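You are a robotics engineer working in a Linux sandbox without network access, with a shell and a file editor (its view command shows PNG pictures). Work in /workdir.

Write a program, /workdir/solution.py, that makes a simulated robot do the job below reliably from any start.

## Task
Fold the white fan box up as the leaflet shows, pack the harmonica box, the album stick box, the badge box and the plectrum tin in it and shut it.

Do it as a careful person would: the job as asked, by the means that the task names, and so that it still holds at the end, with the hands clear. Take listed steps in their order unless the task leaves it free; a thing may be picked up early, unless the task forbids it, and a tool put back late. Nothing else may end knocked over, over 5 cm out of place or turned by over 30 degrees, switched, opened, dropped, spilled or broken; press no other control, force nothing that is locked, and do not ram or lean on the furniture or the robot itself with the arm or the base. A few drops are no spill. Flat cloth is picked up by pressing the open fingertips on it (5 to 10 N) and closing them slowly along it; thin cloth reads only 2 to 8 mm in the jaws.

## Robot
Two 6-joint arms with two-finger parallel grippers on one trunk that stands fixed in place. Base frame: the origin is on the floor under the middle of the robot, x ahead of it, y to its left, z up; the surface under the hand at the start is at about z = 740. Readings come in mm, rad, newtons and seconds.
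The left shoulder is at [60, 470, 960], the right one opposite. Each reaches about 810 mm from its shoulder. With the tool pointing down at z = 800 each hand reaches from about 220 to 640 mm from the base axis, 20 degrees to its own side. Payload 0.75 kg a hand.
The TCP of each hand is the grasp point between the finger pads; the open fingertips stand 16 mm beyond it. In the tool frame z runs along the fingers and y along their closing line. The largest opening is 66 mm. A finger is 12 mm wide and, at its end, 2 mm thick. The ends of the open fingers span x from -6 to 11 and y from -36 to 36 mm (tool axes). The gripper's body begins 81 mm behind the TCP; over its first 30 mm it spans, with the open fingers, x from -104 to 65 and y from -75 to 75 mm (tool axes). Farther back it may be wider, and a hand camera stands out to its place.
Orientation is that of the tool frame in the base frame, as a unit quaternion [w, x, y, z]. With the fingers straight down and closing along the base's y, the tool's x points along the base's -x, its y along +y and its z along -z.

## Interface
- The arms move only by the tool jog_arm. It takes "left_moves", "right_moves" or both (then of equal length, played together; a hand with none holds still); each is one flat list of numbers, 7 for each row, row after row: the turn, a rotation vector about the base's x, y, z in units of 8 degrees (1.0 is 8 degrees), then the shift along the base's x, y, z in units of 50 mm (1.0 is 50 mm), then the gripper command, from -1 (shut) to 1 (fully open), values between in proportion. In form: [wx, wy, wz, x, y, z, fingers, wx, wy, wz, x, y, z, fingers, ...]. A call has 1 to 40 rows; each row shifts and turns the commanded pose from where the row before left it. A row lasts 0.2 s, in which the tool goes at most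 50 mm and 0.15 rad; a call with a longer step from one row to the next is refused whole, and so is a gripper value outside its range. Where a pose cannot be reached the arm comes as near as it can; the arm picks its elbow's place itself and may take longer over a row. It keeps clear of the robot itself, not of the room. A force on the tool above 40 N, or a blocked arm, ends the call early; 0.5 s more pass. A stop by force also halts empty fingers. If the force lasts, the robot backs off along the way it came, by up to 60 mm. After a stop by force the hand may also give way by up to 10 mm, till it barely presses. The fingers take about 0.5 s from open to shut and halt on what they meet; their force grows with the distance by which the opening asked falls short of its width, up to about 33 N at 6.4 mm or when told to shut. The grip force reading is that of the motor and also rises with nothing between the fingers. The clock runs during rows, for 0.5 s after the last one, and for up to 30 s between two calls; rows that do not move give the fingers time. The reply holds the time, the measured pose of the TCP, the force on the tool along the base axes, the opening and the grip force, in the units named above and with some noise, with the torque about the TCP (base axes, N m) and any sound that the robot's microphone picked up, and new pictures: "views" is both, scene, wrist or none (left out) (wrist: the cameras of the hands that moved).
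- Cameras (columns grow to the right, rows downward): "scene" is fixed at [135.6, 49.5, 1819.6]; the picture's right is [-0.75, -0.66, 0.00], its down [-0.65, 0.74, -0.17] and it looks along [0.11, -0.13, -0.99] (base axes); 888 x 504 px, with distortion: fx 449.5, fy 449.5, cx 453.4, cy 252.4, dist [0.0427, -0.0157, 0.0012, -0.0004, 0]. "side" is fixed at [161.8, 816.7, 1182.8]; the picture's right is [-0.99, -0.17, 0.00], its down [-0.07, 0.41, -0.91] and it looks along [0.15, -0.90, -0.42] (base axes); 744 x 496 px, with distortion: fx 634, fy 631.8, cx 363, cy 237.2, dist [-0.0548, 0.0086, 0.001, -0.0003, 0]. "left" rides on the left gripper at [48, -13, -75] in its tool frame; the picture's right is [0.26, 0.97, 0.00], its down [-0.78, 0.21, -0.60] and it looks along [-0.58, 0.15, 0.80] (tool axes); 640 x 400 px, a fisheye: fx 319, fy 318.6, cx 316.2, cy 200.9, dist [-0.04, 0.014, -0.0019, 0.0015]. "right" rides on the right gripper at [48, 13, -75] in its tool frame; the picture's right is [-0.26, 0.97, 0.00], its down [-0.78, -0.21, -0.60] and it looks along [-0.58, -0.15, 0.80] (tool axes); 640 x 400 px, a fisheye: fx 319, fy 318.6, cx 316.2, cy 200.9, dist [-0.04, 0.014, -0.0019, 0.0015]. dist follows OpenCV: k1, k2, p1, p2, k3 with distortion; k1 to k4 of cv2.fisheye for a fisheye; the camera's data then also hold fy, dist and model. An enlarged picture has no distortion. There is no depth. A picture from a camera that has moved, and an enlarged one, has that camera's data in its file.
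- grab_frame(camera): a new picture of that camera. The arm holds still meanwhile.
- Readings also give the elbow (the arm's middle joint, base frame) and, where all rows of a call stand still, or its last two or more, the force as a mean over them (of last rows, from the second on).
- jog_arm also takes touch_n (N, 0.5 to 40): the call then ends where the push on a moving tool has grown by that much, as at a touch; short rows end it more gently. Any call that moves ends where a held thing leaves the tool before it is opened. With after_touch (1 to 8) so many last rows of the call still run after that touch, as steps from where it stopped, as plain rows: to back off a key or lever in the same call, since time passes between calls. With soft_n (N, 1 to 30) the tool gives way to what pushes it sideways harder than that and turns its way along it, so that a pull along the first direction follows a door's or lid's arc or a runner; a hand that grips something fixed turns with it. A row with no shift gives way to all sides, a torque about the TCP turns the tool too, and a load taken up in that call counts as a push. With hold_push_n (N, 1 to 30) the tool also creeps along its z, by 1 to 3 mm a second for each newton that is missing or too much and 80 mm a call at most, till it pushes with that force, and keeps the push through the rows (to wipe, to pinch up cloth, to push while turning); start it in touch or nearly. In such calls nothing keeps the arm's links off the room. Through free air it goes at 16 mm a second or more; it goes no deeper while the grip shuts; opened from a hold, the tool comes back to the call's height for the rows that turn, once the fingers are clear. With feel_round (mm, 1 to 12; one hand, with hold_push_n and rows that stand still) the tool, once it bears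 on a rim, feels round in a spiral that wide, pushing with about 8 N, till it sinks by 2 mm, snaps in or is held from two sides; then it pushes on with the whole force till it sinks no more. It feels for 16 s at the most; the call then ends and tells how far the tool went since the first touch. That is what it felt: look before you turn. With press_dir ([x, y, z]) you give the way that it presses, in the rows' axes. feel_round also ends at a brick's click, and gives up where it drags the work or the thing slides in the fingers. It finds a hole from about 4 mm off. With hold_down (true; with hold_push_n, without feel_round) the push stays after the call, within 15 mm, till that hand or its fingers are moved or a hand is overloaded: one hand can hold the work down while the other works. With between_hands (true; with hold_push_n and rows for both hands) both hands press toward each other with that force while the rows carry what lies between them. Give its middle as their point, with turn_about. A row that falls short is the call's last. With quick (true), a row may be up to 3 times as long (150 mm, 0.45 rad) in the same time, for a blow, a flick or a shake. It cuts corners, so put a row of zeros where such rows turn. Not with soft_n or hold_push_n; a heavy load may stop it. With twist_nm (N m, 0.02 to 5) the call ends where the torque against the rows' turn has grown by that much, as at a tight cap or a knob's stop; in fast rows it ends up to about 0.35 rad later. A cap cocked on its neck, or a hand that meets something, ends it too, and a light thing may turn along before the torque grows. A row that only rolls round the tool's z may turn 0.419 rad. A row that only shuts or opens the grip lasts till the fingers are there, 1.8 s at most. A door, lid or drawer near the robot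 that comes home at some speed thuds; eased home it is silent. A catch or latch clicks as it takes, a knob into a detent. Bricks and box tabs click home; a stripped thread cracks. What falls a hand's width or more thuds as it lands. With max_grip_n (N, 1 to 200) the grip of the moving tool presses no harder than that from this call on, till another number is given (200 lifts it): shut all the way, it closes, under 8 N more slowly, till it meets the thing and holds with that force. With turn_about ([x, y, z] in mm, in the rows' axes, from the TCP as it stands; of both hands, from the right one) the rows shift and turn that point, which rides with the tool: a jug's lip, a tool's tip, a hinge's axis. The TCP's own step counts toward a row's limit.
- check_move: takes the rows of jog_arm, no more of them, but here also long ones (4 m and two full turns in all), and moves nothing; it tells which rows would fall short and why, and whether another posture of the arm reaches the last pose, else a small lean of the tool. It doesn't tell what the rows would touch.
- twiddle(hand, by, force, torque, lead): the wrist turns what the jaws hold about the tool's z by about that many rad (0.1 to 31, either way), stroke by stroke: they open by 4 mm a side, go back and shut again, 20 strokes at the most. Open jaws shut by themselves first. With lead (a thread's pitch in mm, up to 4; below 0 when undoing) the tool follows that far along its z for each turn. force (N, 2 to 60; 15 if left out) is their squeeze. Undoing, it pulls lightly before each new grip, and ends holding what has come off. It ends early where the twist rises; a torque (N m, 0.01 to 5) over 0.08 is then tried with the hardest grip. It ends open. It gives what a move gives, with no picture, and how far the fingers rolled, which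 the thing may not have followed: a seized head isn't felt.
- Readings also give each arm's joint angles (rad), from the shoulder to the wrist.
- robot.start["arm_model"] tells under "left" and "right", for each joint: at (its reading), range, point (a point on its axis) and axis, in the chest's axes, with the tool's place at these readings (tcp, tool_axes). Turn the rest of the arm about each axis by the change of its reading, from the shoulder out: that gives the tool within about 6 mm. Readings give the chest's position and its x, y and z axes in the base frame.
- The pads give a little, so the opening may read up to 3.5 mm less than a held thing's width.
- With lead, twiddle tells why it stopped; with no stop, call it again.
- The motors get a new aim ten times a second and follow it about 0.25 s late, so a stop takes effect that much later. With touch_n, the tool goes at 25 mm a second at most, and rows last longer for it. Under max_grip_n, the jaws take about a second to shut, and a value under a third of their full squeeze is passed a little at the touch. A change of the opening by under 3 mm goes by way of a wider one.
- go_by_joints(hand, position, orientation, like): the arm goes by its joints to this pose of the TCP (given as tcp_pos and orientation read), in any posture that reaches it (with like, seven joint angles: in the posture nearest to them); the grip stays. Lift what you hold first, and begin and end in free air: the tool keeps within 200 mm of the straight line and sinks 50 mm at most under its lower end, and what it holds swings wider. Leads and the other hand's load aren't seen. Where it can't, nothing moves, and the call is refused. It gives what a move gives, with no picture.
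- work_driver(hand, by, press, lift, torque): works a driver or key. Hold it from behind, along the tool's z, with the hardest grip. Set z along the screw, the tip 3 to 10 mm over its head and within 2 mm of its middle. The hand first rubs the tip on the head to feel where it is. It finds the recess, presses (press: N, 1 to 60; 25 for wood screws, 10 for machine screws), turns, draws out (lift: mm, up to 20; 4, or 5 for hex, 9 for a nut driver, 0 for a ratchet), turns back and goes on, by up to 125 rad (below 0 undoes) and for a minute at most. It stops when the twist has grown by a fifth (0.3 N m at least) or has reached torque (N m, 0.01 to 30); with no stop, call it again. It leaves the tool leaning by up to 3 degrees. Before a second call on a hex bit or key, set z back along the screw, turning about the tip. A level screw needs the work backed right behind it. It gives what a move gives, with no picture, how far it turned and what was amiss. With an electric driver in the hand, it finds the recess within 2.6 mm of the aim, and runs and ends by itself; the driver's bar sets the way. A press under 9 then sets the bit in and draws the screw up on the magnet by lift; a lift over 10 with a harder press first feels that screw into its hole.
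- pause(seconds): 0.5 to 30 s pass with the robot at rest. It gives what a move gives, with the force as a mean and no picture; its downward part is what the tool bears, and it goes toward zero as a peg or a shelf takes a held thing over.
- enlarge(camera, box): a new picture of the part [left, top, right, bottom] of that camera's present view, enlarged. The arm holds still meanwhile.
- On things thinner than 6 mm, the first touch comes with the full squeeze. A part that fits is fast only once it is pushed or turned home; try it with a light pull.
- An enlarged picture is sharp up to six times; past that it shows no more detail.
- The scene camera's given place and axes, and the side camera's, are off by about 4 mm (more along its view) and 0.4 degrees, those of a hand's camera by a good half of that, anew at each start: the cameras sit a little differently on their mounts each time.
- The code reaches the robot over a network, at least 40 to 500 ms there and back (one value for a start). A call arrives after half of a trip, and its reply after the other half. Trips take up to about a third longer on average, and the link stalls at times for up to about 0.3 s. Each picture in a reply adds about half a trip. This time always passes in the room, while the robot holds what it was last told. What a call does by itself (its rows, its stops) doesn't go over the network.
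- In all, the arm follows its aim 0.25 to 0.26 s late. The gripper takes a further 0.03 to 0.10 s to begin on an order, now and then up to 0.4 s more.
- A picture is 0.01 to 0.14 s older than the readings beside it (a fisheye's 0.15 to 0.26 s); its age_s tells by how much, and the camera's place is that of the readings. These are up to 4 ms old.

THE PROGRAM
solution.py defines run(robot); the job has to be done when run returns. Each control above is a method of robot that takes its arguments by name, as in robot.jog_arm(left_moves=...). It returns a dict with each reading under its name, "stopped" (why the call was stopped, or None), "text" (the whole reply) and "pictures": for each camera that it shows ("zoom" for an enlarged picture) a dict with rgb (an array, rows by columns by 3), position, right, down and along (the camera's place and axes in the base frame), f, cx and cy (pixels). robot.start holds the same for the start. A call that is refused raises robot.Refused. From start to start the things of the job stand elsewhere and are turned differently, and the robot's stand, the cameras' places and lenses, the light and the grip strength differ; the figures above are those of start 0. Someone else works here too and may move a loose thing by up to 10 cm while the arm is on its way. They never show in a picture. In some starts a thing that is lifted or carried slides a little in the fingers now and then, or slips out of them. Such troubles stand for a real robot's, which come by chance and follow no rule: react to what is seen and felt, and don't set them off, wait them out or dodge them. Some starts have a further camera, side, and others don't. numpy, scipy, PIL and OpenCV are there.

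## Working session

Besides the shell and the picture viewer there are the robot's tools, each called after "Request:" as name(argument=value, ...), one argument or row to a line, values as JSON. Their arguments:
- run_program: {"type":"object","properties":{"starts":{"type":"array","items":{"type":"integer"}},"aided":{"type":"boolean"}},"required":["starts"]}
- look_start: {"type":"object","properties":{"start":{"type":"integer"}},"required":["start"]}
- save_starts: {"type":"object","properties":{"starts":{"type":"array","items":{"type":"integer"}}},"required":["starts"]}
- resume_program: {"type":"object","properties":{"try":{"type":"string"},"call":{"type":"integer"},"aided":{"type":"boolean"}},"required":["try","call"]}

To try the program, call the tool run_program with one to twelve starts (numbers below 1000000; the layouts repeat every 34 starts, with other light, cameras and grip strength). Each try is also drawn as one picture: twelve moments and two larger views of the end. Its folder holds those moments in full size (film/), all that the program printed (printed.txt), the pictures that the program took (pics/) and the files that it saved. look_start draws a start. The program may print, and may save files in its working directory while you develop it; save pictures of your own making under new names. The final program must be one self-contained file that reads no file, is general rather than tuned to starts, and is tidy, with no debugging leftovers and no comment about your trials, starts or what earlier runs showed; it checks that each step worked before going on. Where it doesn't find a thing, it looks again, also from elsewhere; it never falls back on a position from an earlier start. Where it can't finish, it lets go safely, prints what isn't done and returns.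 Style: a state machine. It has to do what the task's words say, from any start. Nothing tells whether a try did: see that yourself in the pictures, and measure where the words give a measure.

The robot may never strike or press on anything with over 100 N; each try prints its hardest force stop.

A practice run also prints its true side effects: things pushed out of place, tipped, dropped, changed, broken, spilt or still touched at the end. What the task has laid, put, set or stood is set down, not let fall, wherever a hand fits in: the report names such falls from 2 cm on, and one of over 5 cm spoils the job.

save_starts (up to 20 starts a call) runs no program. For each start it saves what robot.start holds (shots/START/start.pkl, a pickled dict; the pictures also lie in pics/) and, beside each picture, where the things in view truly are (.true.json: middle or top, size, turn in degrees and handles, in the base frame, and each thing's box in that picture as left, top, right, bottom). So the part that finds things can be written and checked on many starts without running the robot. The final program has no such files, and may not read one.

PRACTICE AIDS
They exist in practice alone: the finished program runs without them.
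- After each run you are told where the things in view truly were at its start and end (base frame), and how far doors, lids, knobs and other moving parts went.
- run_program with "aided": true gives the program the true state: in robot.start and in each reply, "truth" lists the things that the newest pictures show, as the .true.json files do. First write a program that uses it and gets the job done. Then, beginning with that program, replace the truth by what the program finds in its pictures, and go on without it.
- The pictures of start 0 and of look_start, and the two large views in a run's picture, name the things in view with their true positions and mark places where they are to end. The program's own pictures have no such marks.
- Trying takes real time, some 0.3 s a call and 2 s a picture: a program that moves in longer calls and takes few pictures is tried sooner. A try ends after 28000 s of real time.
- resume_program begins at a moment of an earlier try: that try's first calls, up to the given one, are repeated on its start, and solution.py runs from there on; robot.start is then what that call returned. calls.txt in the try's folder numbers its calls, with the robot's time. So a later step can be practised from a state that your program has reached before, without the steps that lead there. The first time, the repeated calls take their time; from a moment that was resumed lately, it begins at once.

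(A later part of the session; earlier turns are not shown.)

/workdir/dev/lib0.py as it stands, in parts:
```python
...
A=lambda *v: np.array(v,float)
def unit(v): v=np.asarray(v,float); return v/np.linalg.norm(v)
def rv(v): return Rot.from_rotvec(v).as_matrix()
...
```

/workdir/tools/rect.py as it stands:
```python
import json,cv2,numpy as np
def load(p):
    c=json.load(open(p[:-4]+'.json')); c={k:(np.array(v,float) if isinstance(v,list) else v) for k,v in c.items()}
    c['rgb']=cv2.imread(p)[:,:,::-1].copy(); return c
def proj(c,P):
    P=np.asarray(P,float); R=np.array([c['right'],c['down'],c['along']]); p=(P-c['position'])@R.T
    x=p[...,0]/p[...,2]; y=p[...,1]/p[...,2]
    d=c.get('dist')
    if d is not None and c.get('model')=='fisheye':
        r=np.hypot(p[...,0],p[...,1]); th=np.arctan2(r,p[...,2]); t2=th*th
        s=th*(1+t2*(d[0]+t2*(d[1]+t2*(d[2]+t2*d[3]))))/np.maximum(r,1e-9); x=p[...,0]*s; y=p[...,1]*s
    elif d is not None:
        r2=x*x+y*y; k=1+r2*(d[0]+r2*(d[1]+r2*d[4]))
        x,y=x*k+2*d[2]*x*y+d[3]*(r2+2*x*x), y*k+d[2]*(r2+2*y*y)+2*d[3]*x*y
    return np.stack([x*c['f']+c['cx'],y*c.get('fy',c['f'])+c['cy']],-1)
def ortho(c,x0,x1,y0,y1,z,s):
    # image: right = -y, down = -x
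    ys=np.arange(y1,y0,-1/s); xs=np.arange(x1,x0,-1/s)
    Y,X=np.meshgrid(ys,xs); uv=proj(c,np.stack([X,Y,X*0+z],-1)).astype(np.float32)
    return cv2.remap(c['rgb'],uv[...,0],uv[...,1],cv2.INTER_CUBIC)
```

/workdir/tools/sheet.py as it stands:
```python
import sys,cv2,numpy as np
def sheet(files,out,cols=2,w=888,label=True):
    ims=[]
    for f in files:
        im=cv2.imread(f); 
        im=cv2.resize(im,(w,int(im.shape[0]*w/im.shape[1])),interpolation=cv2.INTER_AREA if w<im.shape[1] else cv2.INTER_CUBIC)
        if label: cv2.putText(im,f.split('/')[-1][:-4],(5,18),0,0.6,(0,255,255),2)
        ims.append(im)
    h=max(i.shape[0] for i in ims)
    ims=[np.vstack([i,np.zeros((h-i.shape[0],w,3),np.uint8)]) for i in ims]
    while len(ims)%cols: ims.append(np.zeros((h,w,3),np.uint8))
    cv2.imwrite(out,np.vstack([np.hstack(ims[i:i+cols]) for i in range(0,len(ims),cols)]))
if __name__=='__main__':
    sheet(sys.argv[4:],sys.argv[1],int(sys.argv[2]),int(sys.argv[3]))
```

Request:
run_program(
  starts=[0],
  aided=true,
)

```text
start 0: the program ran to its end; ended at 107 s after 86 calls; force stops 0; side effects: none; picture: runs/004_start0/film.png
truly, at the start (base frame, mm): white fan box middle [412.0, -129.0, 750.0], turned 0.0 degrees; harmonica box middle [359.0, 318.0, 760.0], turned 108.0 degrees; white fan box inside top [412.0, -127.0, 752.0], turned 0.0 degrees; album stick box middle [311.0, -363.0, 758.0], turned -176.0 degrees; badge box middle [394.0, -443.0, 758.0], turned -158.0 degrees; plectrum tin middle [282.0, 212.0, 758.0], turned -55.0 degrees; white fan box left lid wing middle [308.0, 64.0, 750.0], turned to 0.0 degrees (shut 90.0, open 0.0); white fan box lid middle [412.0, 61.0, 750.0], turned to 0.0 degrees (shut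 90.0, open 0.0); white fan box left back ear middle [298.0, -32.0, 750.0], turned to 0.0 degrees (shut 90.0, open 0.0); white fan box back wall middle [412.0, -31.0, 750.0], turned to -0.0 degrees (shut 90.0, open 0.0); packing project board middle [397.0, -70.0, 744.0], turned -90.0 degrees; white fan box lid flap middle [412.0, 148.0, 750.0], turned to 0.0 degrees (shut 90.0, open 0.0); white fan box left side middle [297.0, -129.0, 750.0], turned to 0.0 degrees (shut 90.0, open 0.0); white fan box right lid wing middle [516.0, 64.0, 750.0], turned to 0.0 degrees (shut 90.0, open 0.0); white fan box right back ear middle [526.0, -32.0, 750.0], turned to 0.0 degrees (shut 90.0, open 0.0); white fan box right side middle [527.0, -129.0, 750.0], turned to 0.0 degrees (shut 90.0, open 0.0)
truly, at the end (base frame, mm): white fan box middle [417.0, -136.0, 750.0], turned 0.0 degrees; harmonica box middle [359.0, 318.0, 760.0], turned 108.0 degrees; white fan box inside top [417.0, -135.0, 752.0], turned 0.0 degrees; album stick box middle [311.0, -363.0, 758.0], turned -176.0 degrees; badge box middle [394.0, -443.0, 758.0], turned -158.0 degrees; plectrum tin middle [282.0, 212.0, 758.0], turned -55.0 degrees; white fan box back wall middle [417.0, -39.0, 750.0], turned to -0.0 degrees (shut 90.0, open 0.0); packing project board middle [397.0, -70.0, 744.0], turned -90.0 degrees; white fan box lid middle [416.0, 53.0, 750.0], turned to 0.0 degrees (shut 90.0, open 0.0); white fan box left back ear middle [302.0, -40.0, 751.0], turned to 0.0 degrees (shut 90.0, open 0.0); white fan box left lid wing middle [313.0, 55.0, 751.0], turned to 0.0 degrees (shut 90.0, open 0.0); white fan box right back ear middle [531.0, -39.0, 751.0], turned to 0.0 degrees (shut 90.0, open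 0.0); white fan box right lid wing middle [520.0, 57.0, 751.0], turned to 0.0 degrees (shut 90.0, open 0.0); white fan box lid flap middle [416.0, 140.0, 750.0], turned to -0.0 degrees (shut 90.0, open 0.0); white fan box left side middle [303.0, -137.0, 751.0], turned to 0.0 degrees (shut 90.0, open 0.0); white fan box right side middle [532.0, -136.0, 751.0], turned to 0.0 degrees (shut 90.0, open 0.0)
truly, parts that move: white fan box left lid wing turns from 90 (shut) to 0 (open) degrees: 0 at the start, 0 to 0 on the way, 0 at the end; white fan box lid turns from 90 (shut) to 0 (open) degrees: 0 at the start, 0 to 0.6 on the way, 0 at the end; white fan box left back ear turns from 90 (shut) to 0 (open) degrees: 0 at the start, 0 to 0 on the way, 0 at the end; white fan box back wall turns from 90 (shut) to 0 (open) degrees: -0 at the start, -0.1 to -0 on the way, -0 at the end; white fan box lid flap turns from 90 (shut) to 0 (open) degrees: 0 at the start, 0 to 0 on the way, -0 at the end; white fan box left side turns from 90 (shut) to 0 (open) degrees: 0 at the start, 0 to 0 on the way, 0 at the end; white fan box right lid wing turns from 90 (shut) to 0 (open) degrees: 0 at the start, 0 to 0 on the way, 0 at the end; white fan box right back ear turns from 90 (shut) to 0 (open) degrees: 0 at the start, 0 to 0 on the way, 0 at the end
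 (0, 30, 90) r tip [ -70.1 -150.5   69.6] err [ 9.9 -0.5  9.6] rot [-0.   3.9  1.7] F [ 1.5  1.8 -0.3] w 66.0 t 57.9
[0.785, 0.089, 0.0, 2.414, -0.826, 0.422, 3.051]
[55] (0, 0, 0) l tip [-29.  120.3 100.8] err [1.  0.3 0.8] rot [-0.2 -0.1  0.2] F [-3.4  5.2 -0.8] w 66.2 t 65.2
[0.977, 0.942, 0.0, 0.703, 0.002, 1.492, 0.979]
[58] (-50, 30, 0) l tip [-1.5 58.1 58.8] err [-1.5 -1.9 -1.2] rot [ 0.1  0.1 -0.9] F [ 2.9 -5.  -1. ] w 66.2 t 68.8
[1.018, 0.841, 0.0, 1.145, -0.108, 0.641, 0.199]
[61] (-90, 45, 0) l tip [ 3.9 60.1 62. ] err [3.9 0.1 2. ] rot [-0.7  0.1 -0.3] F [-1.3  1.1  1.1] w 66.2 t 72.3
[0.824, 0.853, 0.0, 1.243, 0.958, 0.641, -1.429]
[64] (-60, 45, 90) l tip [-0.2 59.3 60.1] err [-0.2 -0.7  0.1] rot [ 0.2 -0.5 -0.6] F [ 3.1 -3.5 -1.8] w 66.2 t 76.5
[0.976, 0.756, 0.0, 1.445, 0.316, 0.162, -1.948]
[67] (-60, 45, -90) l tip [ 2.5 56.3 66.6] err [ 2.5 -3.7  6.6] rot [-0.6  0.1  0.1] F [ 0.7 -1.4  0.8] w 66.2 t 83.0
[0.974, 0.752, 0.0, 1.426, 0.325, 0.18, 1.204]
wall 151.9722924232483
[73] press l tip [  0.7 101.3  15.7] err [ 0.7  1.3 -0.3] rot [-0.  -0.4 -0. ] F [ 0.3 -0.3  1.3] w 0.0 t 91.3
[74] press l tip [ -0.7 100.5  12. ] err [-0.7  0.5 -0. ] rot [ 0.1 -0.3 -0.2] F [ 0.7 -0.2  0.7] w 0.0 t 92.6
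[75] press l tip [ -0.8 100.8   7.6] err [-0.8  0.8 -0.4] rot [ 0.1 -0.2  0. ] F [0.2 0.5 1.3] w 0.0 t 93.9
[76] press l tip [-0.2 99.8  7.2] err [-0.2 -0.2  3.2] rot [-0.3 -0.3  0.1] F [-1.3  2.7  5.4] w 0.0 t 95.1
[77] press l tip [ 0.2 99.1  7. ] err [ 0.2 -0.9  7. ] rot [-0.4 -0.6  0.1] F [-3.7  6.2  9.5] w 0.0 t 96.4
[78] press l tip [ 0.8 97.8  6.9] err [ 0.8 -2.2 10.9] rot [-0.7 -0.7 -0.1] F [-4.7  6.1 12.4] w 0.0 t 97.7
[79] press l tip [ 2.  96.3  6.7] err [ 2.  -3.7 14.7] rot [-1.1 -0.8 -0. ] F [-4.6  8.  14.1] w 0.0 t 99.0
[80] press l tip [ 3.2 94.5  7. ] err [ 3.2 -5.5 19. ] rot [-1.4 -1.1  0.1] F [-5.8  7.  17.8] w 0.0 t 100.3
[81] press l tip [ 4.3 92.3  7. ] err [ 4.3 -7.7 23. ] rot [-2.  -1.4 -0.1] F [-5.5  9.1 21. ] w 0.0 t 101.6
[82] press l tip [ 5.4 90.9  7.2] err [ 5.4 -9.1 27.2] rot [-2.4 -1.6 -0. ] F [-6.8  8.7 23.2] w 0.0 t 102.9
[83] press l tip [ 7.  89.   7.1] err [  7.  -11.   31.1] rot [-2.7 -1.9  0.1] F [-8.  10.4 23.8] w 0.0 t 104.2
[84] press l tip [ 7.6 87.4  7.1] err [  7.6 -12.6  35.1] rot [-3.1 -2.2 -0. ] F [-7.2 10.7 26.3] w 0.0 t 105.5
6.29 times; it has an f, cx and cy of its own
[86]  l tip [ -3.5 102.4  15.3] err [ -3.5   2.4 -16.7] rot [ 1.2  0.5 -0.5] F [ 2.5 -3.  -1.5] w 0.0 t 106.9
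wall 209.7524163722992
```

```bash
cd /workdir; head -48 runs/004_start0/printed.txt; ls runs/004_start0/pics | grep png | tr '\n' ' '; python3 tools/sheet.py /tmp/a.png 3 600 runs/004_start0/pics/00[1-9]_right.png runs/004_start0/pics/01[0-2]_left.png
```

```text
<class 'list'>
[1]  r tip [-31.4 -62.9 150.9] err [-1.4 -2.9  0.9] rot [-0.3 -0.2  0.3] F [-0.6 -2.   0.2] w 0.0 t 2.5
[1]  l tip [-80.9 456.6 208.9] err [ 1.1 -2.4  7.9] rot [-0.8  1.  -0.5] F [ 1.6 -1.8  1. ] w 0.1 t 2.5
[2] zero r tip [-31.4 -62.8 150.8] err [-1.4 -2.8  0.8] rot [-0.3 -0.3  0.3] F [-1.  -1.3  0.2] w 0.0 t 3.4
[3] zero r tip [-31.4 -62.8 150.8] err [-1.4 -2.8  0.8] rot [-0.3 -0.3  0.3] F [-0.6 -2.   0.4] w 0.0 t 4.2
[4] (2, 0, 0) r tip [-31.4 -62.9 149.9] err [-3.4 -2.9 -0.1] rot [-0.3 -0.2  0.3] F [-1.8 -1.7  0. ] w 0.0 t 5.1
[5] (2, 0, 0) r tip [-30.2 -61.8 149.6] err [-4.2 -1.8 -0.4] rot [-0.3 -0.1  0.3] F [-2.3 -2.  -0.6] w 0.0 t 6.0
[6] (2, 0, 0) r tip [-28.8 -60.6 149.5] err [-4.8 -0.6 -0.5] rot [-0.3 -0.2  0.3] F [-2.5 -1.7 -0.3] w 0.0 t 6.9
[7] (2, 0, 0) r tip [-27.4 -60.8 149.9] err [-5.4 -0.8 -0.1] rot [-0.3 -0.2  0.2] F [-2.3 -1.8  0.3] w 0.0 t 7.7
[8] (-2, 0, 0) r tip [-26.9 -60.7 149.6] err [-2.9 -0.7 -0.4] rot [-0.3 -0.2  0.1] F [-0.6 -1.2 -0.2] w 0.0 t 8.6
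[9] (-2, 0, 0) r tip [-26.7 -60.6 149.3] err [-0.7 -0.6 -0.7] rot [-0.3 -0.2  0.1] F [1.9 1.1 0.3] w 0.0 t 9.5
[10] (-2, 0, 0) r tip [-27.9 -61.2 147.9] err [ 0.1 -1.2 -2.1] rot [-0.5 -0.1  0.1] F [2.3 0.3 0.1] w 0.0 t 10.4
[11] (-2, 0, 0) r tip [-29.1 -62.6 146.4] err [ 0.9 -2.6 -3.6] rot [-0.7  0.1  0.2] F [ 2.   0.9 -0.4] w 0.0 t 11.3
[12] (0, 0, 2) r tip [-29.9 -62.8 145.9] err [ 0.1 -2.8 -6.1] rot [-0.8  0.2  0.1] F [ 2.4  1.2 -1.7] w 0.0 t 12.3
[13] (0, 0, 2) r tip [-31.1 -63.9 145.9] err [-1.1 -3.9 -8.1] rot [-1.   0.5  0.1] F [ 1.5  1.2 -1.5] w 0.0 t 13.2
[14] (0, 0, 2) r tip [-31.6 -64.3 147.6] err [-1.6 -4.3 -8.4] rot [-1.1  0.6  0.1] F [ 0.7  0.9 -1.5] w 0.0 t 14.1
[15] (0, 0, 2) r tip [-32.4 -65.  147.9] err [ -2.4  -5.  -10.1] rot [-1.1  0.7  0.2] F [ 0.8  0.3 -1. ] w 0.0 t 15.0
[16] (0, 0, -2) r tip [-32.1 -64.7 148.2] err [-2.1 -4.7 -7.8] rot [-1.1  0.6  0.2] F [ 0.2 -0.7 -0.3] w 0.0 t 15.9
[17] (0, 0, -2) r tip [-31.2 -63.5 148.5] err [-1.2 -3.5 -5.5] rot [-0.9  0.3  0.2] F [2.  1.4 0. ] w 0.0 t 16.8
[18] (0, 0, -2) r tip [-30.4 -63.1 148.4] err [-0.4 -3.1 -3.6] rot [-0.7  0.2  0.2] F [ 2.   1.3 -0.1] w 0.0 t 17.6
[19] (0, 0, -2) r tip [-29.8 -62.6 148.2] err [ 0.2 -2.6 -1.8] rot [-0.6 -0.   0.2] F [2.2 0.1 0.3] w 0.0 t 18.5
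[20] (0, 2, 0) r tip [-30.2 -62.1 148.3] err [-0.2 -4.1 -1.7] rot [-0.6 -0.   0.1] F [ 0.4  0.3 -0.3] w 0.0 t 19.4
[21] (0, 2, 0) r tip [-31.6 -60.6 148.3] err [-1.6 -4.6 -1.7] rot [-0.6 -0.   0.1] F [-0.7 -2.9 -0.8] w 0.0 t 20.4
[22] (0, 2, 0) r tip [-31.6 -59.9 149. ] err [-1.6 -5.9 -1. ] rot [-0.5 -0.1  0.1] F [-1.  -3.  -1.3] w 0.0 t 21.2
[23] (0, -2, 0) r tip [-31.6 -59.4 149.3] err [-1.6 -3.4 -0.7] rot [-0.5 -0.1  0.1] F [-0.2 -0.7  0.4] w 0.0 t 22.1
[24] (0, -2, 0) r tip [-31.7 -59.  149.3] err [-1.7 -1.  -0.7] rot [-0.5 -0.1  0.1] F [1.6 0.5 0.3] w 0.0 t 23.0
[25] (0, -2, 0) r tip [-32.  -59.4 148.4] err [-2.   0.6 -1.6] rot [-0.5 -0.1  0.1] F [1.4 1.5 0.4] w 0.0 t 23.9
wall 39.47510504722595
[27] (0, 0, 0) r tip [-32.9 -61.3 147.5] err [-2.9 -1.3 -2.5] rot [-0.5  0.3  0.1] F [ 0.   0.8 -0.8] w 66.0 t 26.1
[0.719, 0.314, 0.0, 1.648, 0.0, 1.19, 0.717]
[30] (0, 0, 0) r tip [-31.8 -60.9  58. ] err [-1.8 -0.9 -2. ] rot [-0.1  0.1  0.2] F [-1.  -0.4  0.4] w 66.0 t 28.6
[0.719, 0.459, 0.0, 1.756, 0.0, 0.93, 0.714]
[33] (45, 0, 0) r tip [  0.6 -61.1  59.3] err [ 0.6 -1.1 -0.7] rot [-0.1  0.3 -0.3] F [-1.6 -1.7  0.7] w 66.0 t 31.7
[0.67, 0.524, 0.0, 1.635, 0.002, 0.99, -0.112]
[36] (45, 30, 0) r tip [  0.3 -59.7  60.6] err [0.3 0.3 0.6] rot [ 0.2 -0.   0.2] F [ 2.5  0.9 -1.6] w 66.0 t 34.3
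[0.637, 0.319, 0.0, 2.124, 0.419, 0.194, -0.543]
[39] (90, 45, 0) r tip [  0.8 -62.4  60.2] err [ 0.8 -2.4  0.2] rot [ 0.3  0.5 -0.1] F [-2.6 -1.4  2.3] w 66.0 t 37.5
[0.34, 0.482, 0.0, 2.002, 1.222, 0.796, -2.192]
[42] (45, 45, 90) r tip [  3.4 -57.8  62.4] err [3.4 2.2 2.4] rot [ 0.1 -0.3 -0.2] F [ 1.3  1.2 -2.3] w 66.0 t 42.8
[0.62, 0.333, 0.0, 2.292, 2.731, 0.291, -1.295]
[45] (45, 45, -90) r tip [ -1.5 -57.3  61.5] err [-1.5  2.7  1.5] rot [ 22.6  29.4 -36. ] F [ 0.2 -0.3 -1.3] w 66.0 t 48.1
[0.604, 0.319, 0.0, 2.253, 2.25, 0.208, -3.075]
[48] (90, 45, 160) r tip [   5.4 -146.2   71.5] err [ 5.4  3.8 11.5] rot [-2.5  0.2  2. ] F [0.9 0.7 0.6] w 66.0 t 54.3
[0.133, 0.414, 0.0, 2.037, 1.014, 0.918, 0.583]
[51] (0, 30, 90) r tip [ -70.1 -150.5   69.6] err [ 9.9 -0.5  9.6] rot [-0.   3.9  1.7] F [ 1.5  1.8 -0.3] w 66.0 t 57.9
[0.785, 0.089, 0.0, 2.414, -0.826, 0.422, 3.051]
[55] (0, 0, 0) l tip [-29.  120.3 100.8] err [1.  0.3 0.8] rot [-0.2 -0.1  0.2] F [-3.4  5.2 -0.8] w 66.2 t 65.2
[0.977, 0.942, 0.0, 0.703, 0.002, 1.492, 0.979]
000_left.png 000_right.png 000_scene.png 000_side.png 032_right.png 036_right.png 040_right.png 043_right.png 047_right.png 051_right.png 055_right.png 059_right.png 062_right.png 067_left.png 071_left.png 074_left.png 078_left.png 082_left.png 103_zoom.png [ WARN:0@0.009] global loadsave.cpp:275 findDecoder imread_('runs/004_start0/pics/00[1-9]_right.png'): can't open/read file: check file path/integrity
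Traceback (most recent call last):
  File "/workdir/tools/sheet.py", line 14, in <module>
    sheet(sys.argv[4:],sys.argv[1],int(sys.argv[2]),int(sys.argv[3]))
    ~~~~~^^^^^^^^^^^^^^^^^^^^^^^^^^^^^^^^^^^^^^^^^^^^^^^^^^^^^^^^^^^^
  File "/workdir/tools/sheet.py", line 6, in sheet
    im=cv2.resize(im,(w,int(im.shape[0]*w/im.shape[1])),interpolation=cv2.INTER_AREA if w<im.shape[1] else cv2.INTER_CUBIC)
                            ^^^^^^^^
AttributeError: 'NoneType' object has no attribute 'shape'
```

View /tmp/a.png

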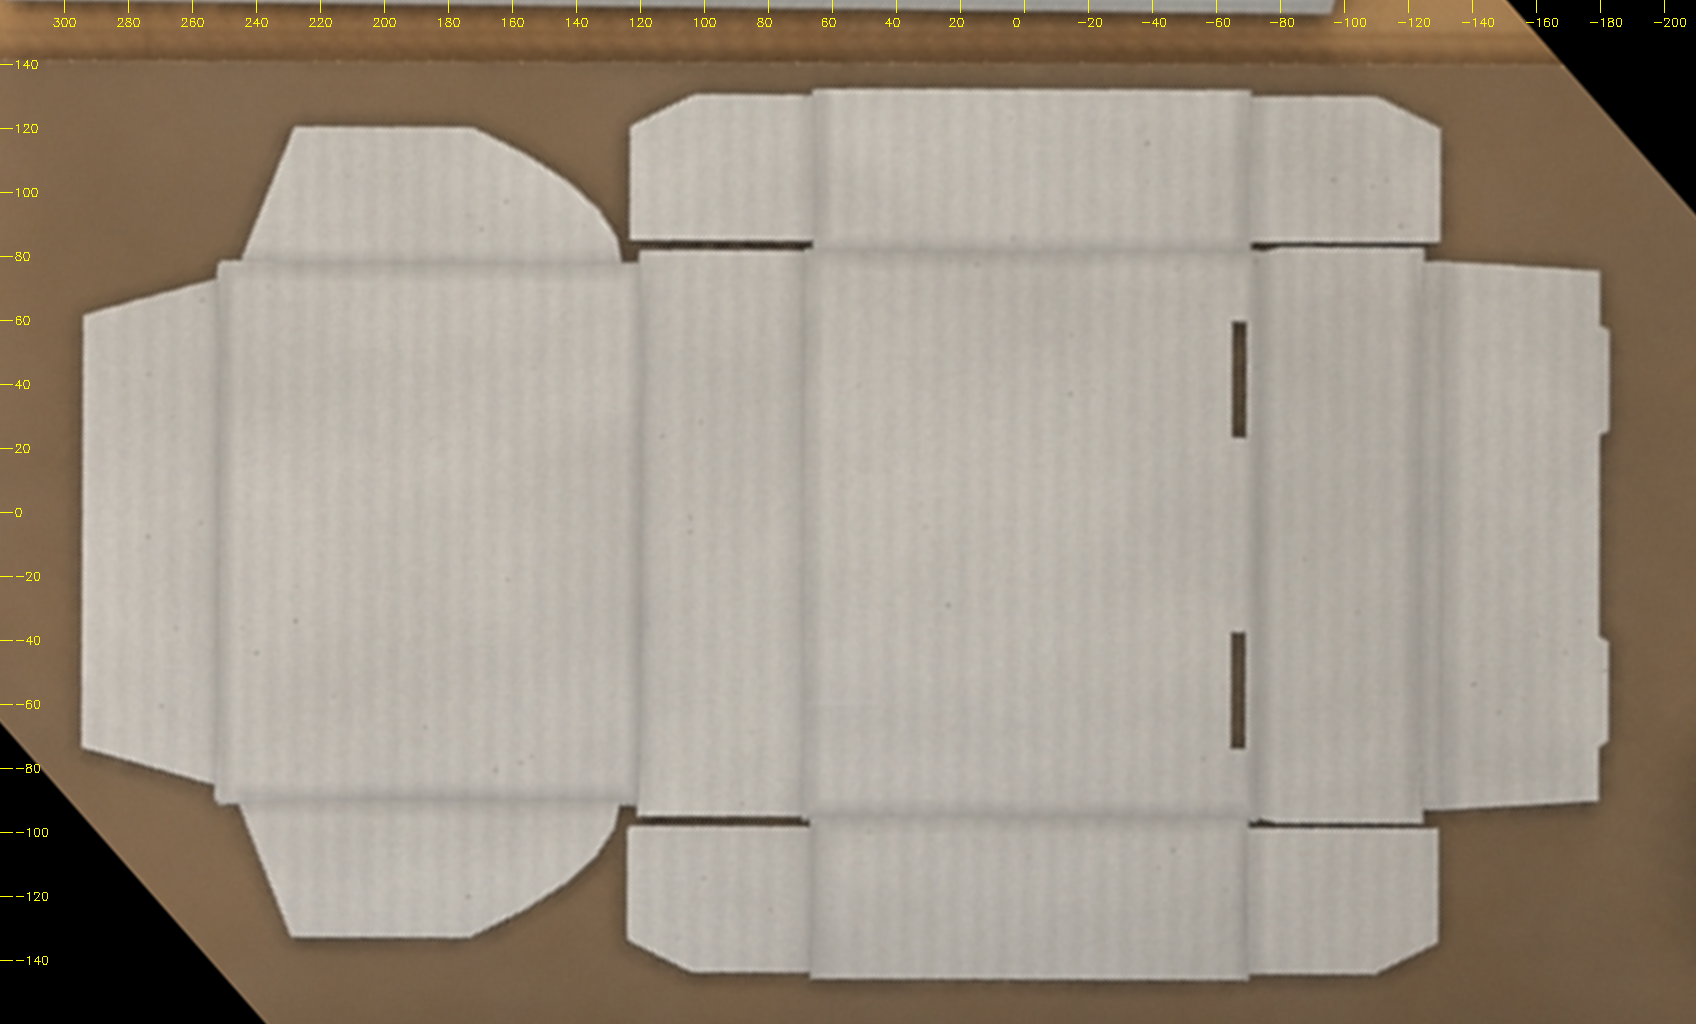

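```bash
cd /workdir; python3 tools/sheet.py /tmp/a.png 3 560 runs/004_start0/pics/0{32,36,40,43,47,51,55,59}_right.png runs/004_start0/pics/0{67,71,74}_left.png runs/004_start0/pics/103_zoom.png
```

```text
(no output)
```

View /tmp/a.png

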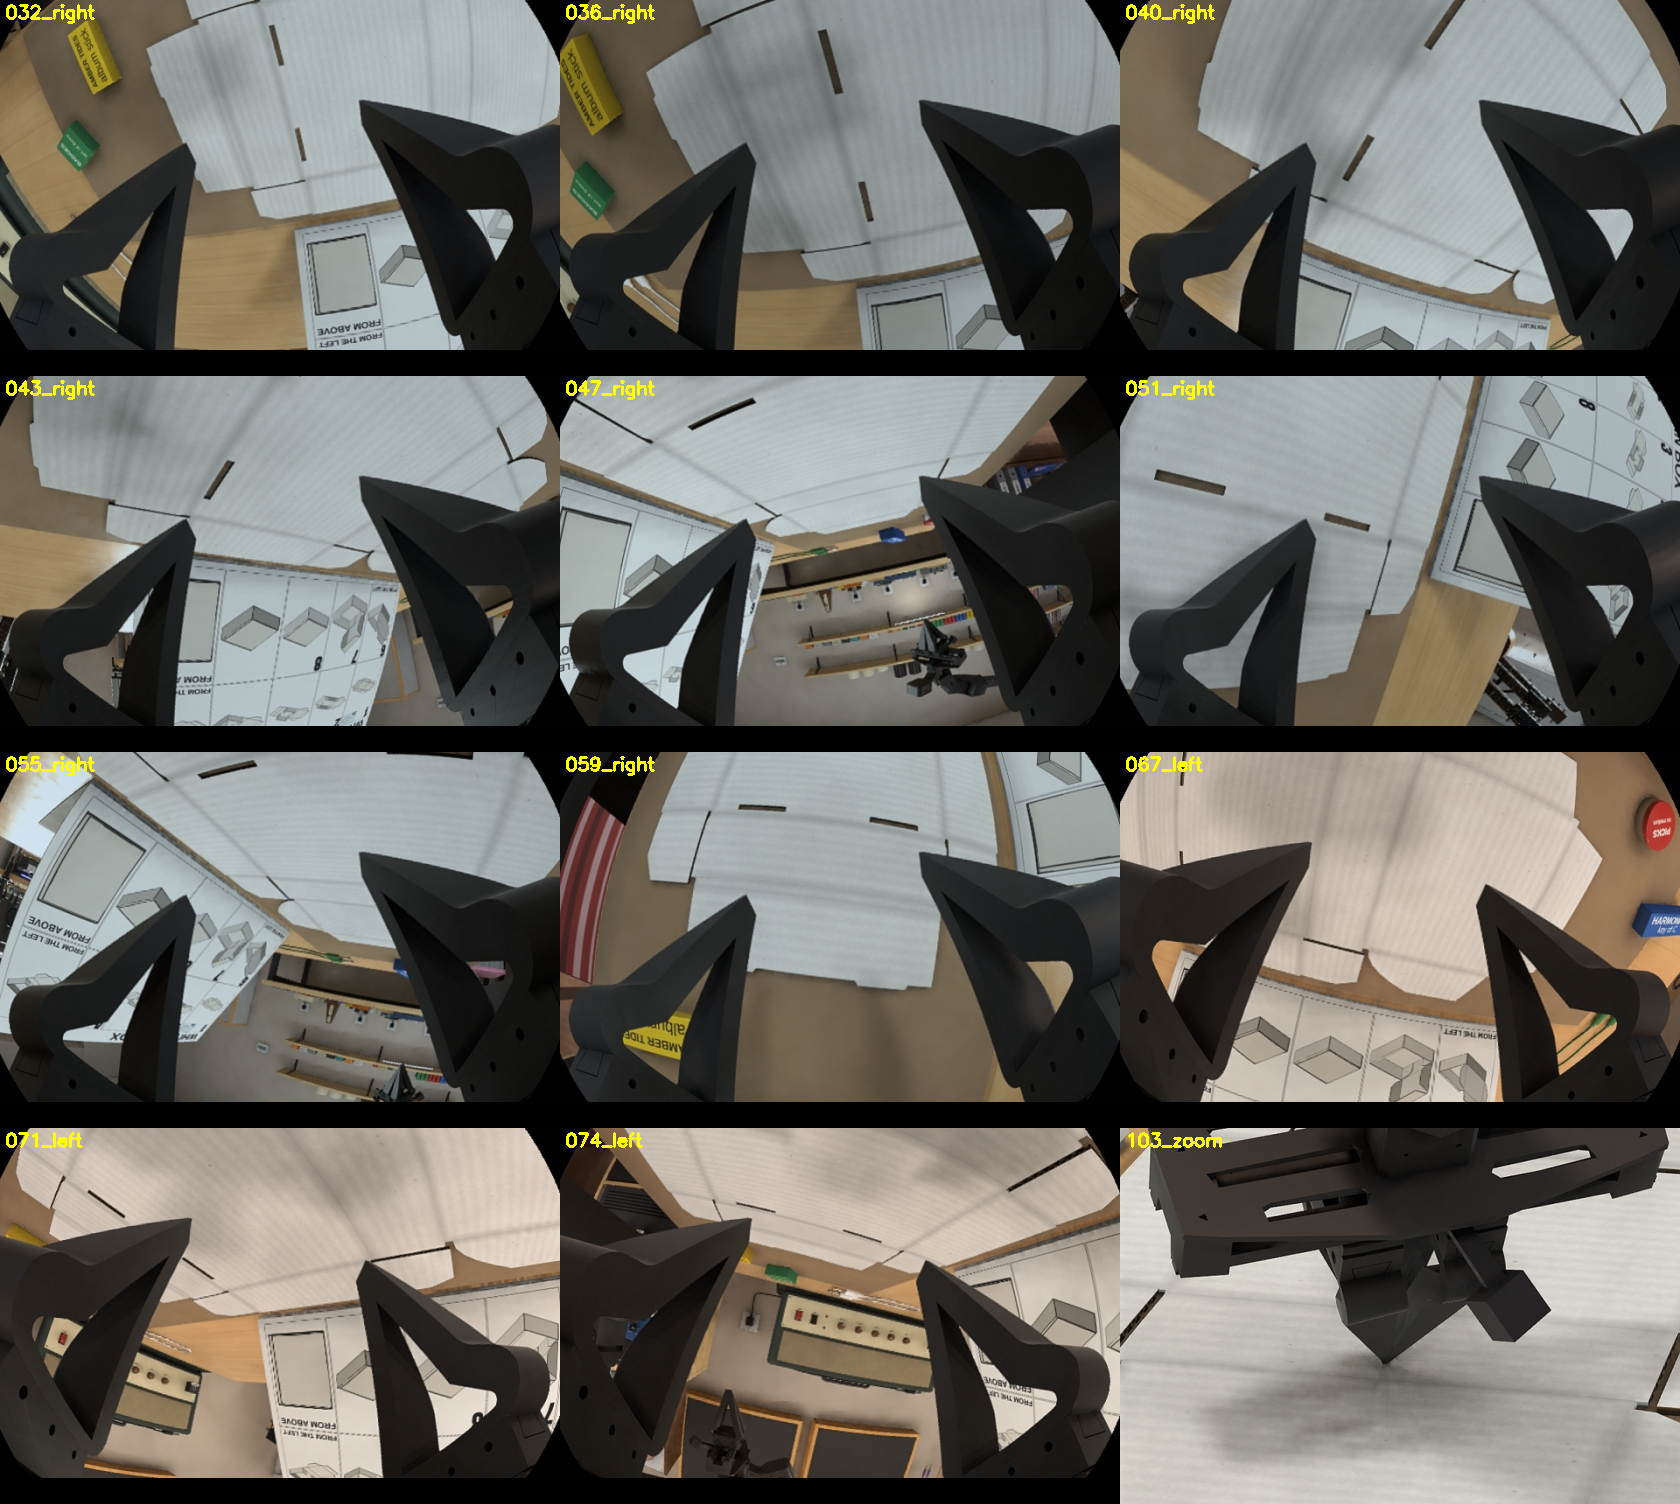

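```bash
cd /workdir; cat > dev/model.py <<'E'
def project(c,P):
    p=(np.asarray(P,float)-c['position'])@np.array([c['right'],c['down'],c['along']]).T
    d=c.get('dist')
    if d is not None and c.get('model')=='fisheye':
        r=np.hypot(p[...,0],p[...,1]); th=np.arctan2(r,p[...,2]); t2=th*th
        s=th*(1+t2*(d[0]+t2*(d[1]+t2*(d[2]+t2*d[3]))))/np.maximum(r,1e-9); x=p[...,0]*s; y=p[...,1]*s
    else:
        z=np.maximum(p[...,2],1e-3); x=p[...,0]/z; y=p[...,1]/z
        if d is not None:
            r2=np.minimum(x*x+y*y,2); k=1+r2*(d[0]+r2*(d[1]+r2*d[4]))
            x,y=x*k+2*d[2]*x*y+d[3]*(r2+2*x*x), y*k+d[2]*(r2+2*y*y)+2*d[3]*x*y
    return np.stack([x*c['f']+c['cx'],y*c.get('fy',c['f'])+c['cy']],-1)
HALF=[(67.3,297.7),(79,256.5),(85,255.5),(85,248),(127,232),(127,175.3),(117.7,157.3),(109.7,145.2),(101,135.7),(92.2,130.3),(85,128.6),(85,123.5),(88.7,122.6),(88.7,72),(92.3,69),(92.3,126),(127.5,126),(137.6,105.4),(137.4,69.3),(139.4,68.3),(139.4,-68.2),(137.4,-68.8),(137.4,-108.4),(127.4,-128),(92.2,-128),(92.2,-68.7),(90,-76),(90,-122.6),(85.5,-123),(82.6,-178.2),(67,-178.2),(63.8,-181.3),(33.5,-181.3),(31,-178.2)]
OUT=HALF+[(-x,y) for x,y in HALF[::-1]]
SLOTS=[[(30.2,-62.8),(30.2,-68),(67.2,-68),(67.2,-62.8)],[(-67.2,-62.8),(-67.2,-68),(-30.2,-68),(-30.2,-62.8)]]
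def flat_edges(step=4):
    P=[];N=[]
    for poly in [OUT]+SLOTS:
        for a,b in zip(poly,poly[1:]+poly[:1]):
            a,b=np.array(a),np.array(b); L=np.linalg.norm(b-a)
            if L<4: continue
            t=(b-a)/L; n=max(1,int(L/step))
            for i in range(n): P.append([*(a+(b-a)*(i+.5)/n),3]); N.append([-t[1],t[0],0])
    return np.array(P),np.array(N)
def moved(c,w,t,about):
    R=rv(w); d=dict(c); d['position']=about+R@(c['position']-about)+t
    for k in('right','down','along'): d[k]=R@c[k]
    return d
E
cat > /tmp/cal.py <<'E'
import sys; sys.path.insert(0,'/workdir/tools')
exec(open('/workdir/dev/lib0.py').read()); exec(open('/workdir/dev/model.py').read())
from rect import load
from scipy.optimize import least_squares
import glob
def fit(c,O,dbg=None):
    P,N=flat_edges(); P=P+O
    im=c['rgb'].astype(np.float32); g=cv2.GaussianBlur(im[...,2],(0,0),1.0); white=np.percentile(g,85)
    dark=cv2.dilate((cv2.morphologyEx((im.max(2)<.33*white).astype(np.uint8),cv2.MORPH_OPEN,np.ones((7,7)))),np.ones((7,7)))
    m=(g>.62*white).astype(np.uint8)
    sd=cv2.distanceTransform(1-m,cv2.DIST_L2,3)-cv2.distanceTransform(m,cv2.DIST_L2,3)
    x=np.zeros(6); C=c['position']
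    for rad in (30,30,20,12,8,5,3,3):
        d=moved(c,x[:3],x[3:],C); uv=project(d,P); T=np.cross(N,[0,0,1]); tt=project(d,P+T)-uv; tt/=np.linalg.norm(tt,axis=1)[:,None]; n=np.c_[-tt[:,1],tt[:,0]]
        n*=np.sign(((project(d,P+N)-uv)*n).sum(1))[:,None]
        k=np.arange(-rad-1,rad+1.01,.5); S=(uv[:,None]+n[:,None]*k[:,None]).astype(np.float32)
        v=cv2.remap(g,S[...,0],S[...,1],cv2.INTER_LINEAR); bad=cv2.remap(dark,S[...,0],S[...,1],cv2.INTER_NEAREST,borderValue=1)
        G=(v[:,:-2]-v[:,2:])*(bad[:,1:-1]==0); j=G.argmax(1); ok=(G.max(1)>.08*white)&(bad[:,len(k)//2]==0)&((P-d['position'])@d['along']>20)&(np.hypot(*(uv-[316,200]).T)<330)
        Q=uv+n*k[1:-1][j][:,None]
        f=lambda x:np.r_[((project(moved(c,x[:3],x[3:],C),P[ok])-Q[ok])*n[ok]).sum(1),x[:3]*10,x[3:]*.1]
        r=least_squares(f,x,loss='cauchy',f_scale=max(.7,rad/5),x_scale=[.01]*3+[1]*3); x=r.x
    if dbg:
        o=c['rgb'][:,:,::-1].copy()
        for p,k in zip(project(moved(c,x[:3],x[3:],C),P),ok):
            if k: cv2.circle(o,(int(p[0]),int(p[1])),1,(0,0,255),-1)
        cv2.imwrite(dbg,o)
    return x,ok.sum(),np.median(abs(r.fun))
if __name__=='__main__':
  for f in sorted(glob.glob('/workdir/runs/004_start0/pics/*_right.png'))+sorted(glob.glob('/workdir/runs/004_start0/pics/*_left.png')):
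    c=load(f); x,n,e=fit(c,A(412,-129,749),'/tmp/d_'+f.split('/')[-1])
    s=1 if 'right' in f else -1
    Ct=np.array([[-.26*s,.97,0],[-.78,-.21*s,-.6],[-.58,-.15*s,.8]]); Rt=np.array([c['right'],c['down'],c['along']]).T@Ct
    tip=Rt@(A(0,0,16)-A(48,13*s,-75)); dt=x[3:]+rv(x[:3])@tip-tip
    print(f[-13:],n,round(e,2),'rot',np.degrees(x[:3]),'cam',x[3:],'tip',dt,' tool: rot',np.degrees(x[:3])@Rt,'tip',dt@Rt)
E
python3 /tmp/cal.py
```

```text
000_right.png 240 0.03 rot [1.  1.9 1.6] cam [-1.  -3.2 -1.5] tip [-3.8 -0.4 -3.3]  tool: rot [-1.   1.9 -1.6] tip [ 3.7 -0.3  3.3]
032_right.png 204 0.4 rot [-0.2  2.1  1.1] cam [ 2.6 -4.4 -0.2] tip [-0.5 -3.9 -1.8]  tool: rot [ 0.2  2.  -1.1] tip [ 0.5 -3.9  1.8]
036_right.png 185 0.46 rot [-0.3  1.9  0.8] cam [ 2.8 -4.6  0.4] tip [-0.1 -4.4 -1.1]  tool: rot [ 0.3  1.9 -0.8] tip [ 0.1 -4.4  1.1]
040_right.png 247 0.41 rot [-0.1  2.1  0.8] cam [ 2.1 -5.5 -0.1] tip [-1.6 -5.  -1.7]  tool: rot [-1.5  1.6 -0.8] tip [ 4.7 -2.4  1.7]
043_right.png 274 0.04 rot [-0.2  1.7  0.9] cam [ 2.7 -3.8 -3. ] tip [ 0.3 -2.9 -5.2]  tool: rot [-1.4  1.3 -0.3] tip [ 4.3 -2.2  3.6]
047_right.png 295 0.01 rot [2.5 0.1 1.4] cam [5.5 0.4 0.1] tip [3.1 1.9 4.3]  tool: rot [-1.1 -2.5 -0.9] tip [-4.5 -3.1 -1.7]
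051_right.png 162 0.04 rot [ 1.4 -2.1 -0. ] cam [10.9  0.7  3. ] tip [13.5  2.4  5.8]  tool: rot [-2.5 -0.3 -0.3] tip [-7.9 12.1  3.9]
055_right.png 207 0.03 rot [ 2.1 -0.8  1.2] cam [10.2  1.6 -1.4] tip [9.  3.9 2.3]  tool: rot [ 0.1 -2.5 -0.4] tip [-4.2 -8.2  4.1]
059_right.png 189 0.11 rot [ 2.3 -0.5  1.2] cam [ 4.6 -0.5  3.8] tip [5.  3.6 4.9]  tool: rot [-0.4  2.3 -1.3] tip [ 3.8  6.8 -1.3]
062_right.png 102 0.12 rot [-2.5  0.8 -0.9] cam [10.6 -5.6 -3.2] tip [ 8.6 -9.8 -1.5]  tool: rot [ 0.9 -2.6 -0.3] tip [-10.1   6.9   5. ]
/000_left.png 289 0.04 rot [-0.9  2.2  1.2] cam [5.  3.1 2. ] tip [1.1 2.6 0. ]  tool: rot [ 0.9  2.3 -1.1] tip [-1.1  2.6 -0. ]
/067_left.png 169 0.04 rot [-1.   2.2  1.4] cam [6.3 4.  2.3] tip [2.4 3.6 0.3]  tool: rot [ 1.   2.2 -1.4] tip [-2.5  3.6 -0.4]
/071_left.png 248 0.42 rot [-1.   1.8  2.6] cam [3.8 1.7 1.5] tip [4.7 3.6 0.5]  tool: rot [ 0.5  0.3 -3.2] tip [-0.4  5.9 -0.4]
/074_left.png 268 0.04 rot [-1.8  1.8  2.5] cam [3.8 1.4 3.5] tip [7.2 1.2 6.1]  tool: rot [-0.5 -1.8 -3. ] tip [-3.5  7.3 -5.2]
/078_left.png 246 0.03 rot [-1.6  2.   2.6] cam [ 2.7  5.4 -2.6] tip [ 4.8  3.8 -0.1]  tool: rot [-0.3  0.1 -3.6] tip [ 6.  -0.8 -0.6]
/082_left.png 192 0.03 rot [-0.4  2.6  2.2] cam [11.2  7.1  2.8] tip [ 8.8  9.2 -0.1]  tool: rot [-0.9  0.1 -3.3] tip [-12.3   2.5  -2.6]
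```

```bash
cd /workdir; python3 tools/sheet.py /tmp/a.png 3 560 /tmp/d_0{32,43,47,51,55,62}_right.png /tmp/d_0{74,78,82}_left.png
```

```text
(no output)
```

View /tmp/a.png

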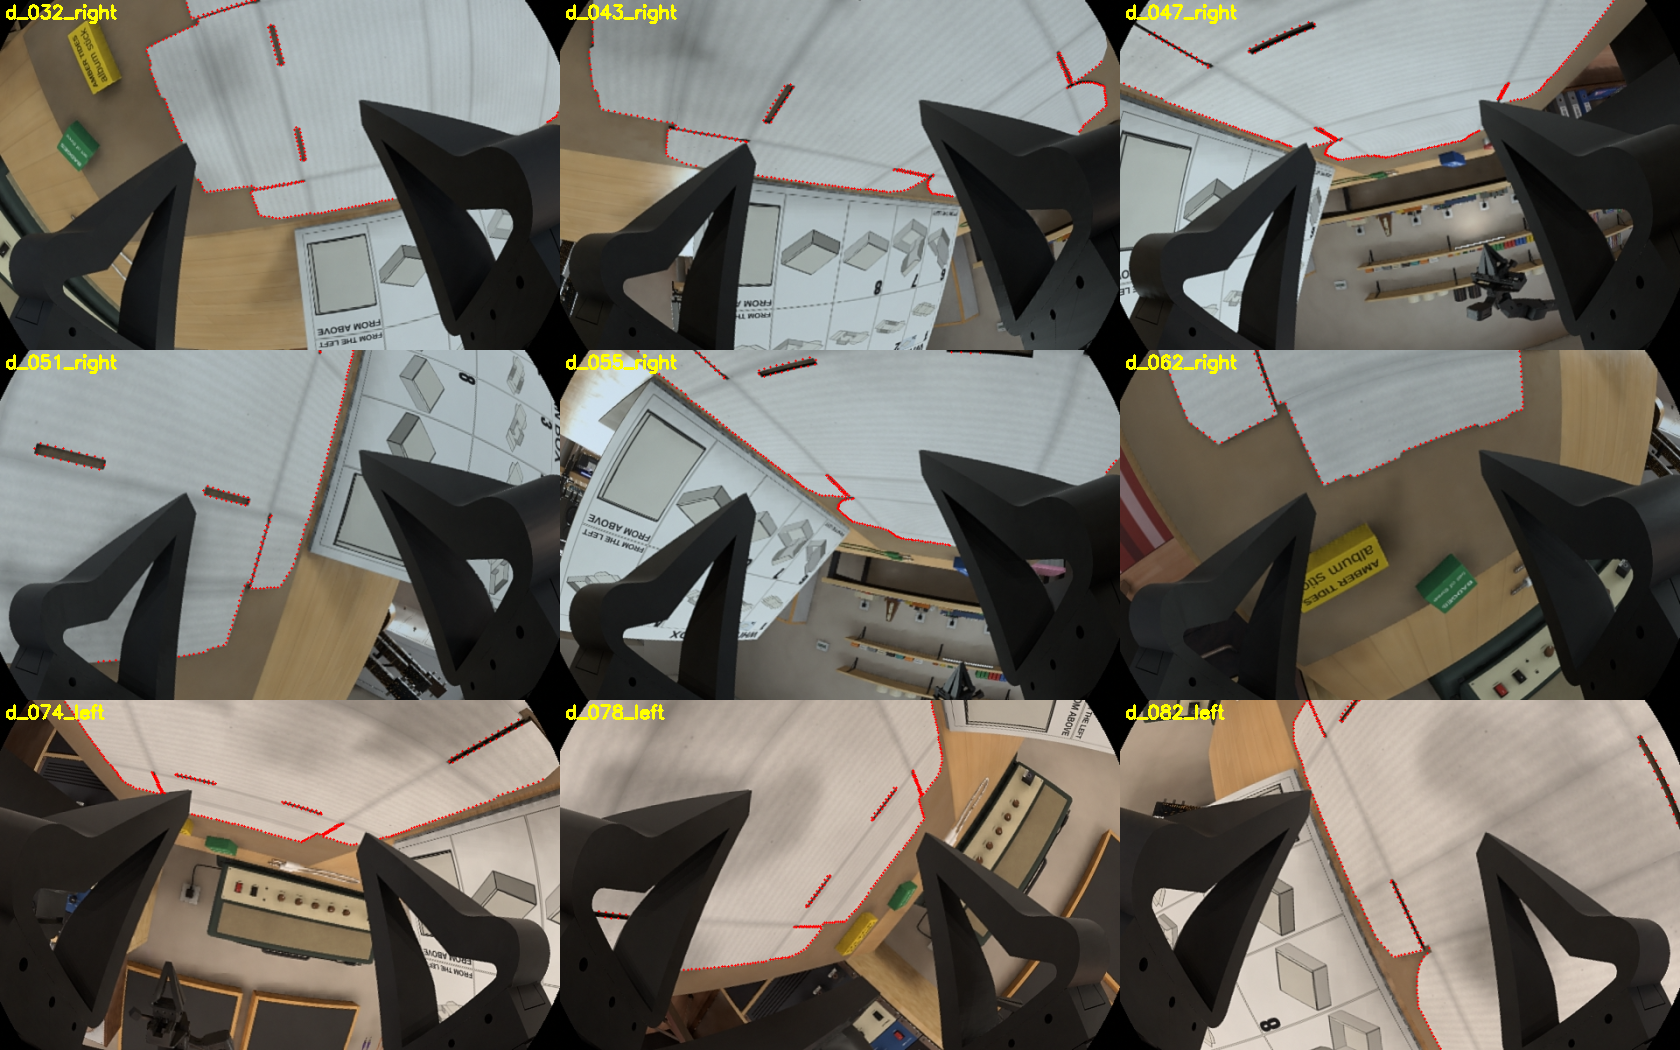

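```bash
cd /workdir; cat > /tmp/cal2.py <<'E'
exec(open('/tmp/cal.py').read().split("if __name__")[0])
import re
np.set_printoptions(precision=2)
S=pickle.load(open('/workdir/shots/0/start.pkl','rb'))
J=[eval(l) for l in open('/workdir/runs/004_start0/printed.txt') if re.match(r'\[[\d\.\-, ]+\]$',l)]
files={'right':sorted(glob.glob('/workdir/runs/004_start0/pics/*_right.png')),'left':sorted(glob.glob('/workdir/runs/004_start0/pics/*_left.png'))}
Q={'right':[S['right_joint angles']]+J[:9],'left':[S['left_joint angles']]+J[9:]}
def fk(h,q):
    m=S['arm_model'][h]; R=np.eye(3); t=A(0,0,960); ax=[];pt=[]
    for i in (0,1,3,4,5,6):
        a=unit(m['axis'][i]); p=np.array(m['point'][i]); ax.append(R@a); pt.append(R@p+t)
        r=rv(a*(q[i]-m['at'][i])); t=t+R@(p-r@p); R=R@r
    return R@np.array(m['tcp'])+t,R@np.array(m['tool_axes']).T,np.array(ax),np.array(pt)
for h in Q:
    D=[]
    for f,q in zip(files[h],Q[h]):
        c=load(f); x,n,e=fit(c,A(412,-129,749)); p,R,ax,pt=fk(h,q); D.append((x,c,R,ax,pt,p))
    for flex in(0,1):
      def res(v,show=False):
        out=[]
        for x,c,R,ax,pt,p in D:
            masses=[(.8,(pt[1]+pt[2])/2,1),(.9,(pt[2]+pt[4])/2,3),(.9,(pt[4]*.55+p*.45)+R[:,0]*-8,5)]
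            tau=np.array([sum(ax[i]@np.cross((m[1]-pt[i])/1000,A(0,0,-9.8*m[0])) for m in masses if m[2]>=i) for i in range(6)])
            dq=np.radians(v[:6]+flex*tau*v[12:18])
            w=dq@ax+R@np.radians(v[6:9]); t=dq@np.cross(ax,c['position']-pt)+R@v[9:12]
            out+=[*(np.degrees(w-x[:3])/.3),*(t-x[3:])/1.]
            if show: print('   ',np.degrees(w-x[:3]),t-x[3:])
        return np.r_[out,v[:6]/2,v[6:9]/.25,v[9:12]/2,v[12:]/1]
      r=least_squares(res,np.zeros(18),loss='soft_l1'); print(h,'dq',r.x[:6],'mount',r.x[6:12],'flex',r.x[12:],r.cost); res(r.x,flex)
E
python3 /tmp/cal2.py
```

```text
right dq [-1.09  0.62 -0.95  1.3   2.34 -2.52] mount [-0.22 -0.19 -0.04  0.62  1.22  1.64] flex [0. 0. 0. 0. 0. 0.] 17.861982658729623
right dq [-1.09  1.09 -1.15  1.28  2.29 -2.5 ] mount [-0.23 -0.16 -0.04  0.64  1.29  1.54] flex [-0.   -0.07  0.07 -0.11 -0.18  0.09] 17.279361132334195
    [-0.2   0.35 -0.04] [ 0.4  -1.08  2.16]
    [ 0.05  0.08 -0.12] [-0.58  0.06  0.29]
    [-0.    0.05 -0.12] [-0.27  0.47 -0.73]
    [ 0.    0.08 -0.04] [-0.05 -0.01  0.04]
    [-0.25 -0.24 -0.07] [0.2  0.57 0.18]
    [-0.06 -0.45 -0.21] [-0.59 -0.57 -0.42]
    [ 0.04 -0.62 -0.04] [ 0.25  1.01 -0.24]
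    [-0.16 -0.47 -0.27] [-0.96  0.94  0.35]
    [-0.07 -0.17 -0.31] [-0.33 -1.83 -0.35]
    [-0.14 -0.54 -0.02] [-2.08  0.44 -0.92]
left dq [-1.01 -0.33  0.5   2.67  0.22  0.17] mount [-0.35 -0.16  0.   -2.83  0.18  0.73] flex [0. 0. 0. 0. 0. 0.] 8.017219193799274
left dq [-1.01 -0.27  0.18  2.66  0.19  0.17] mount [-0.35 -0.16  0.   -2.82  0.15  0.76] flex [-0.   -0.01  0.08 -0.1   0.12 -0.08] 7.955282331021292
    [0.08 0.02 0.02] [ 0.03 -0.35 -0.06]
    [ 0.12  0.03 -0.04] [-0.43 -1.13 -0.05]
    [ 0.14  0.26 -0.15] [1.06 0.3  0.22]
    [ 0.18 -0.    0.11] [ 0.1  -0.19  0.65]
    [ 0.22  0.04 -0.04] [0.02 0.92 0.69]
    [-0.21 -0.32  0.45] [-0.24 -0.87 -1.09]
```

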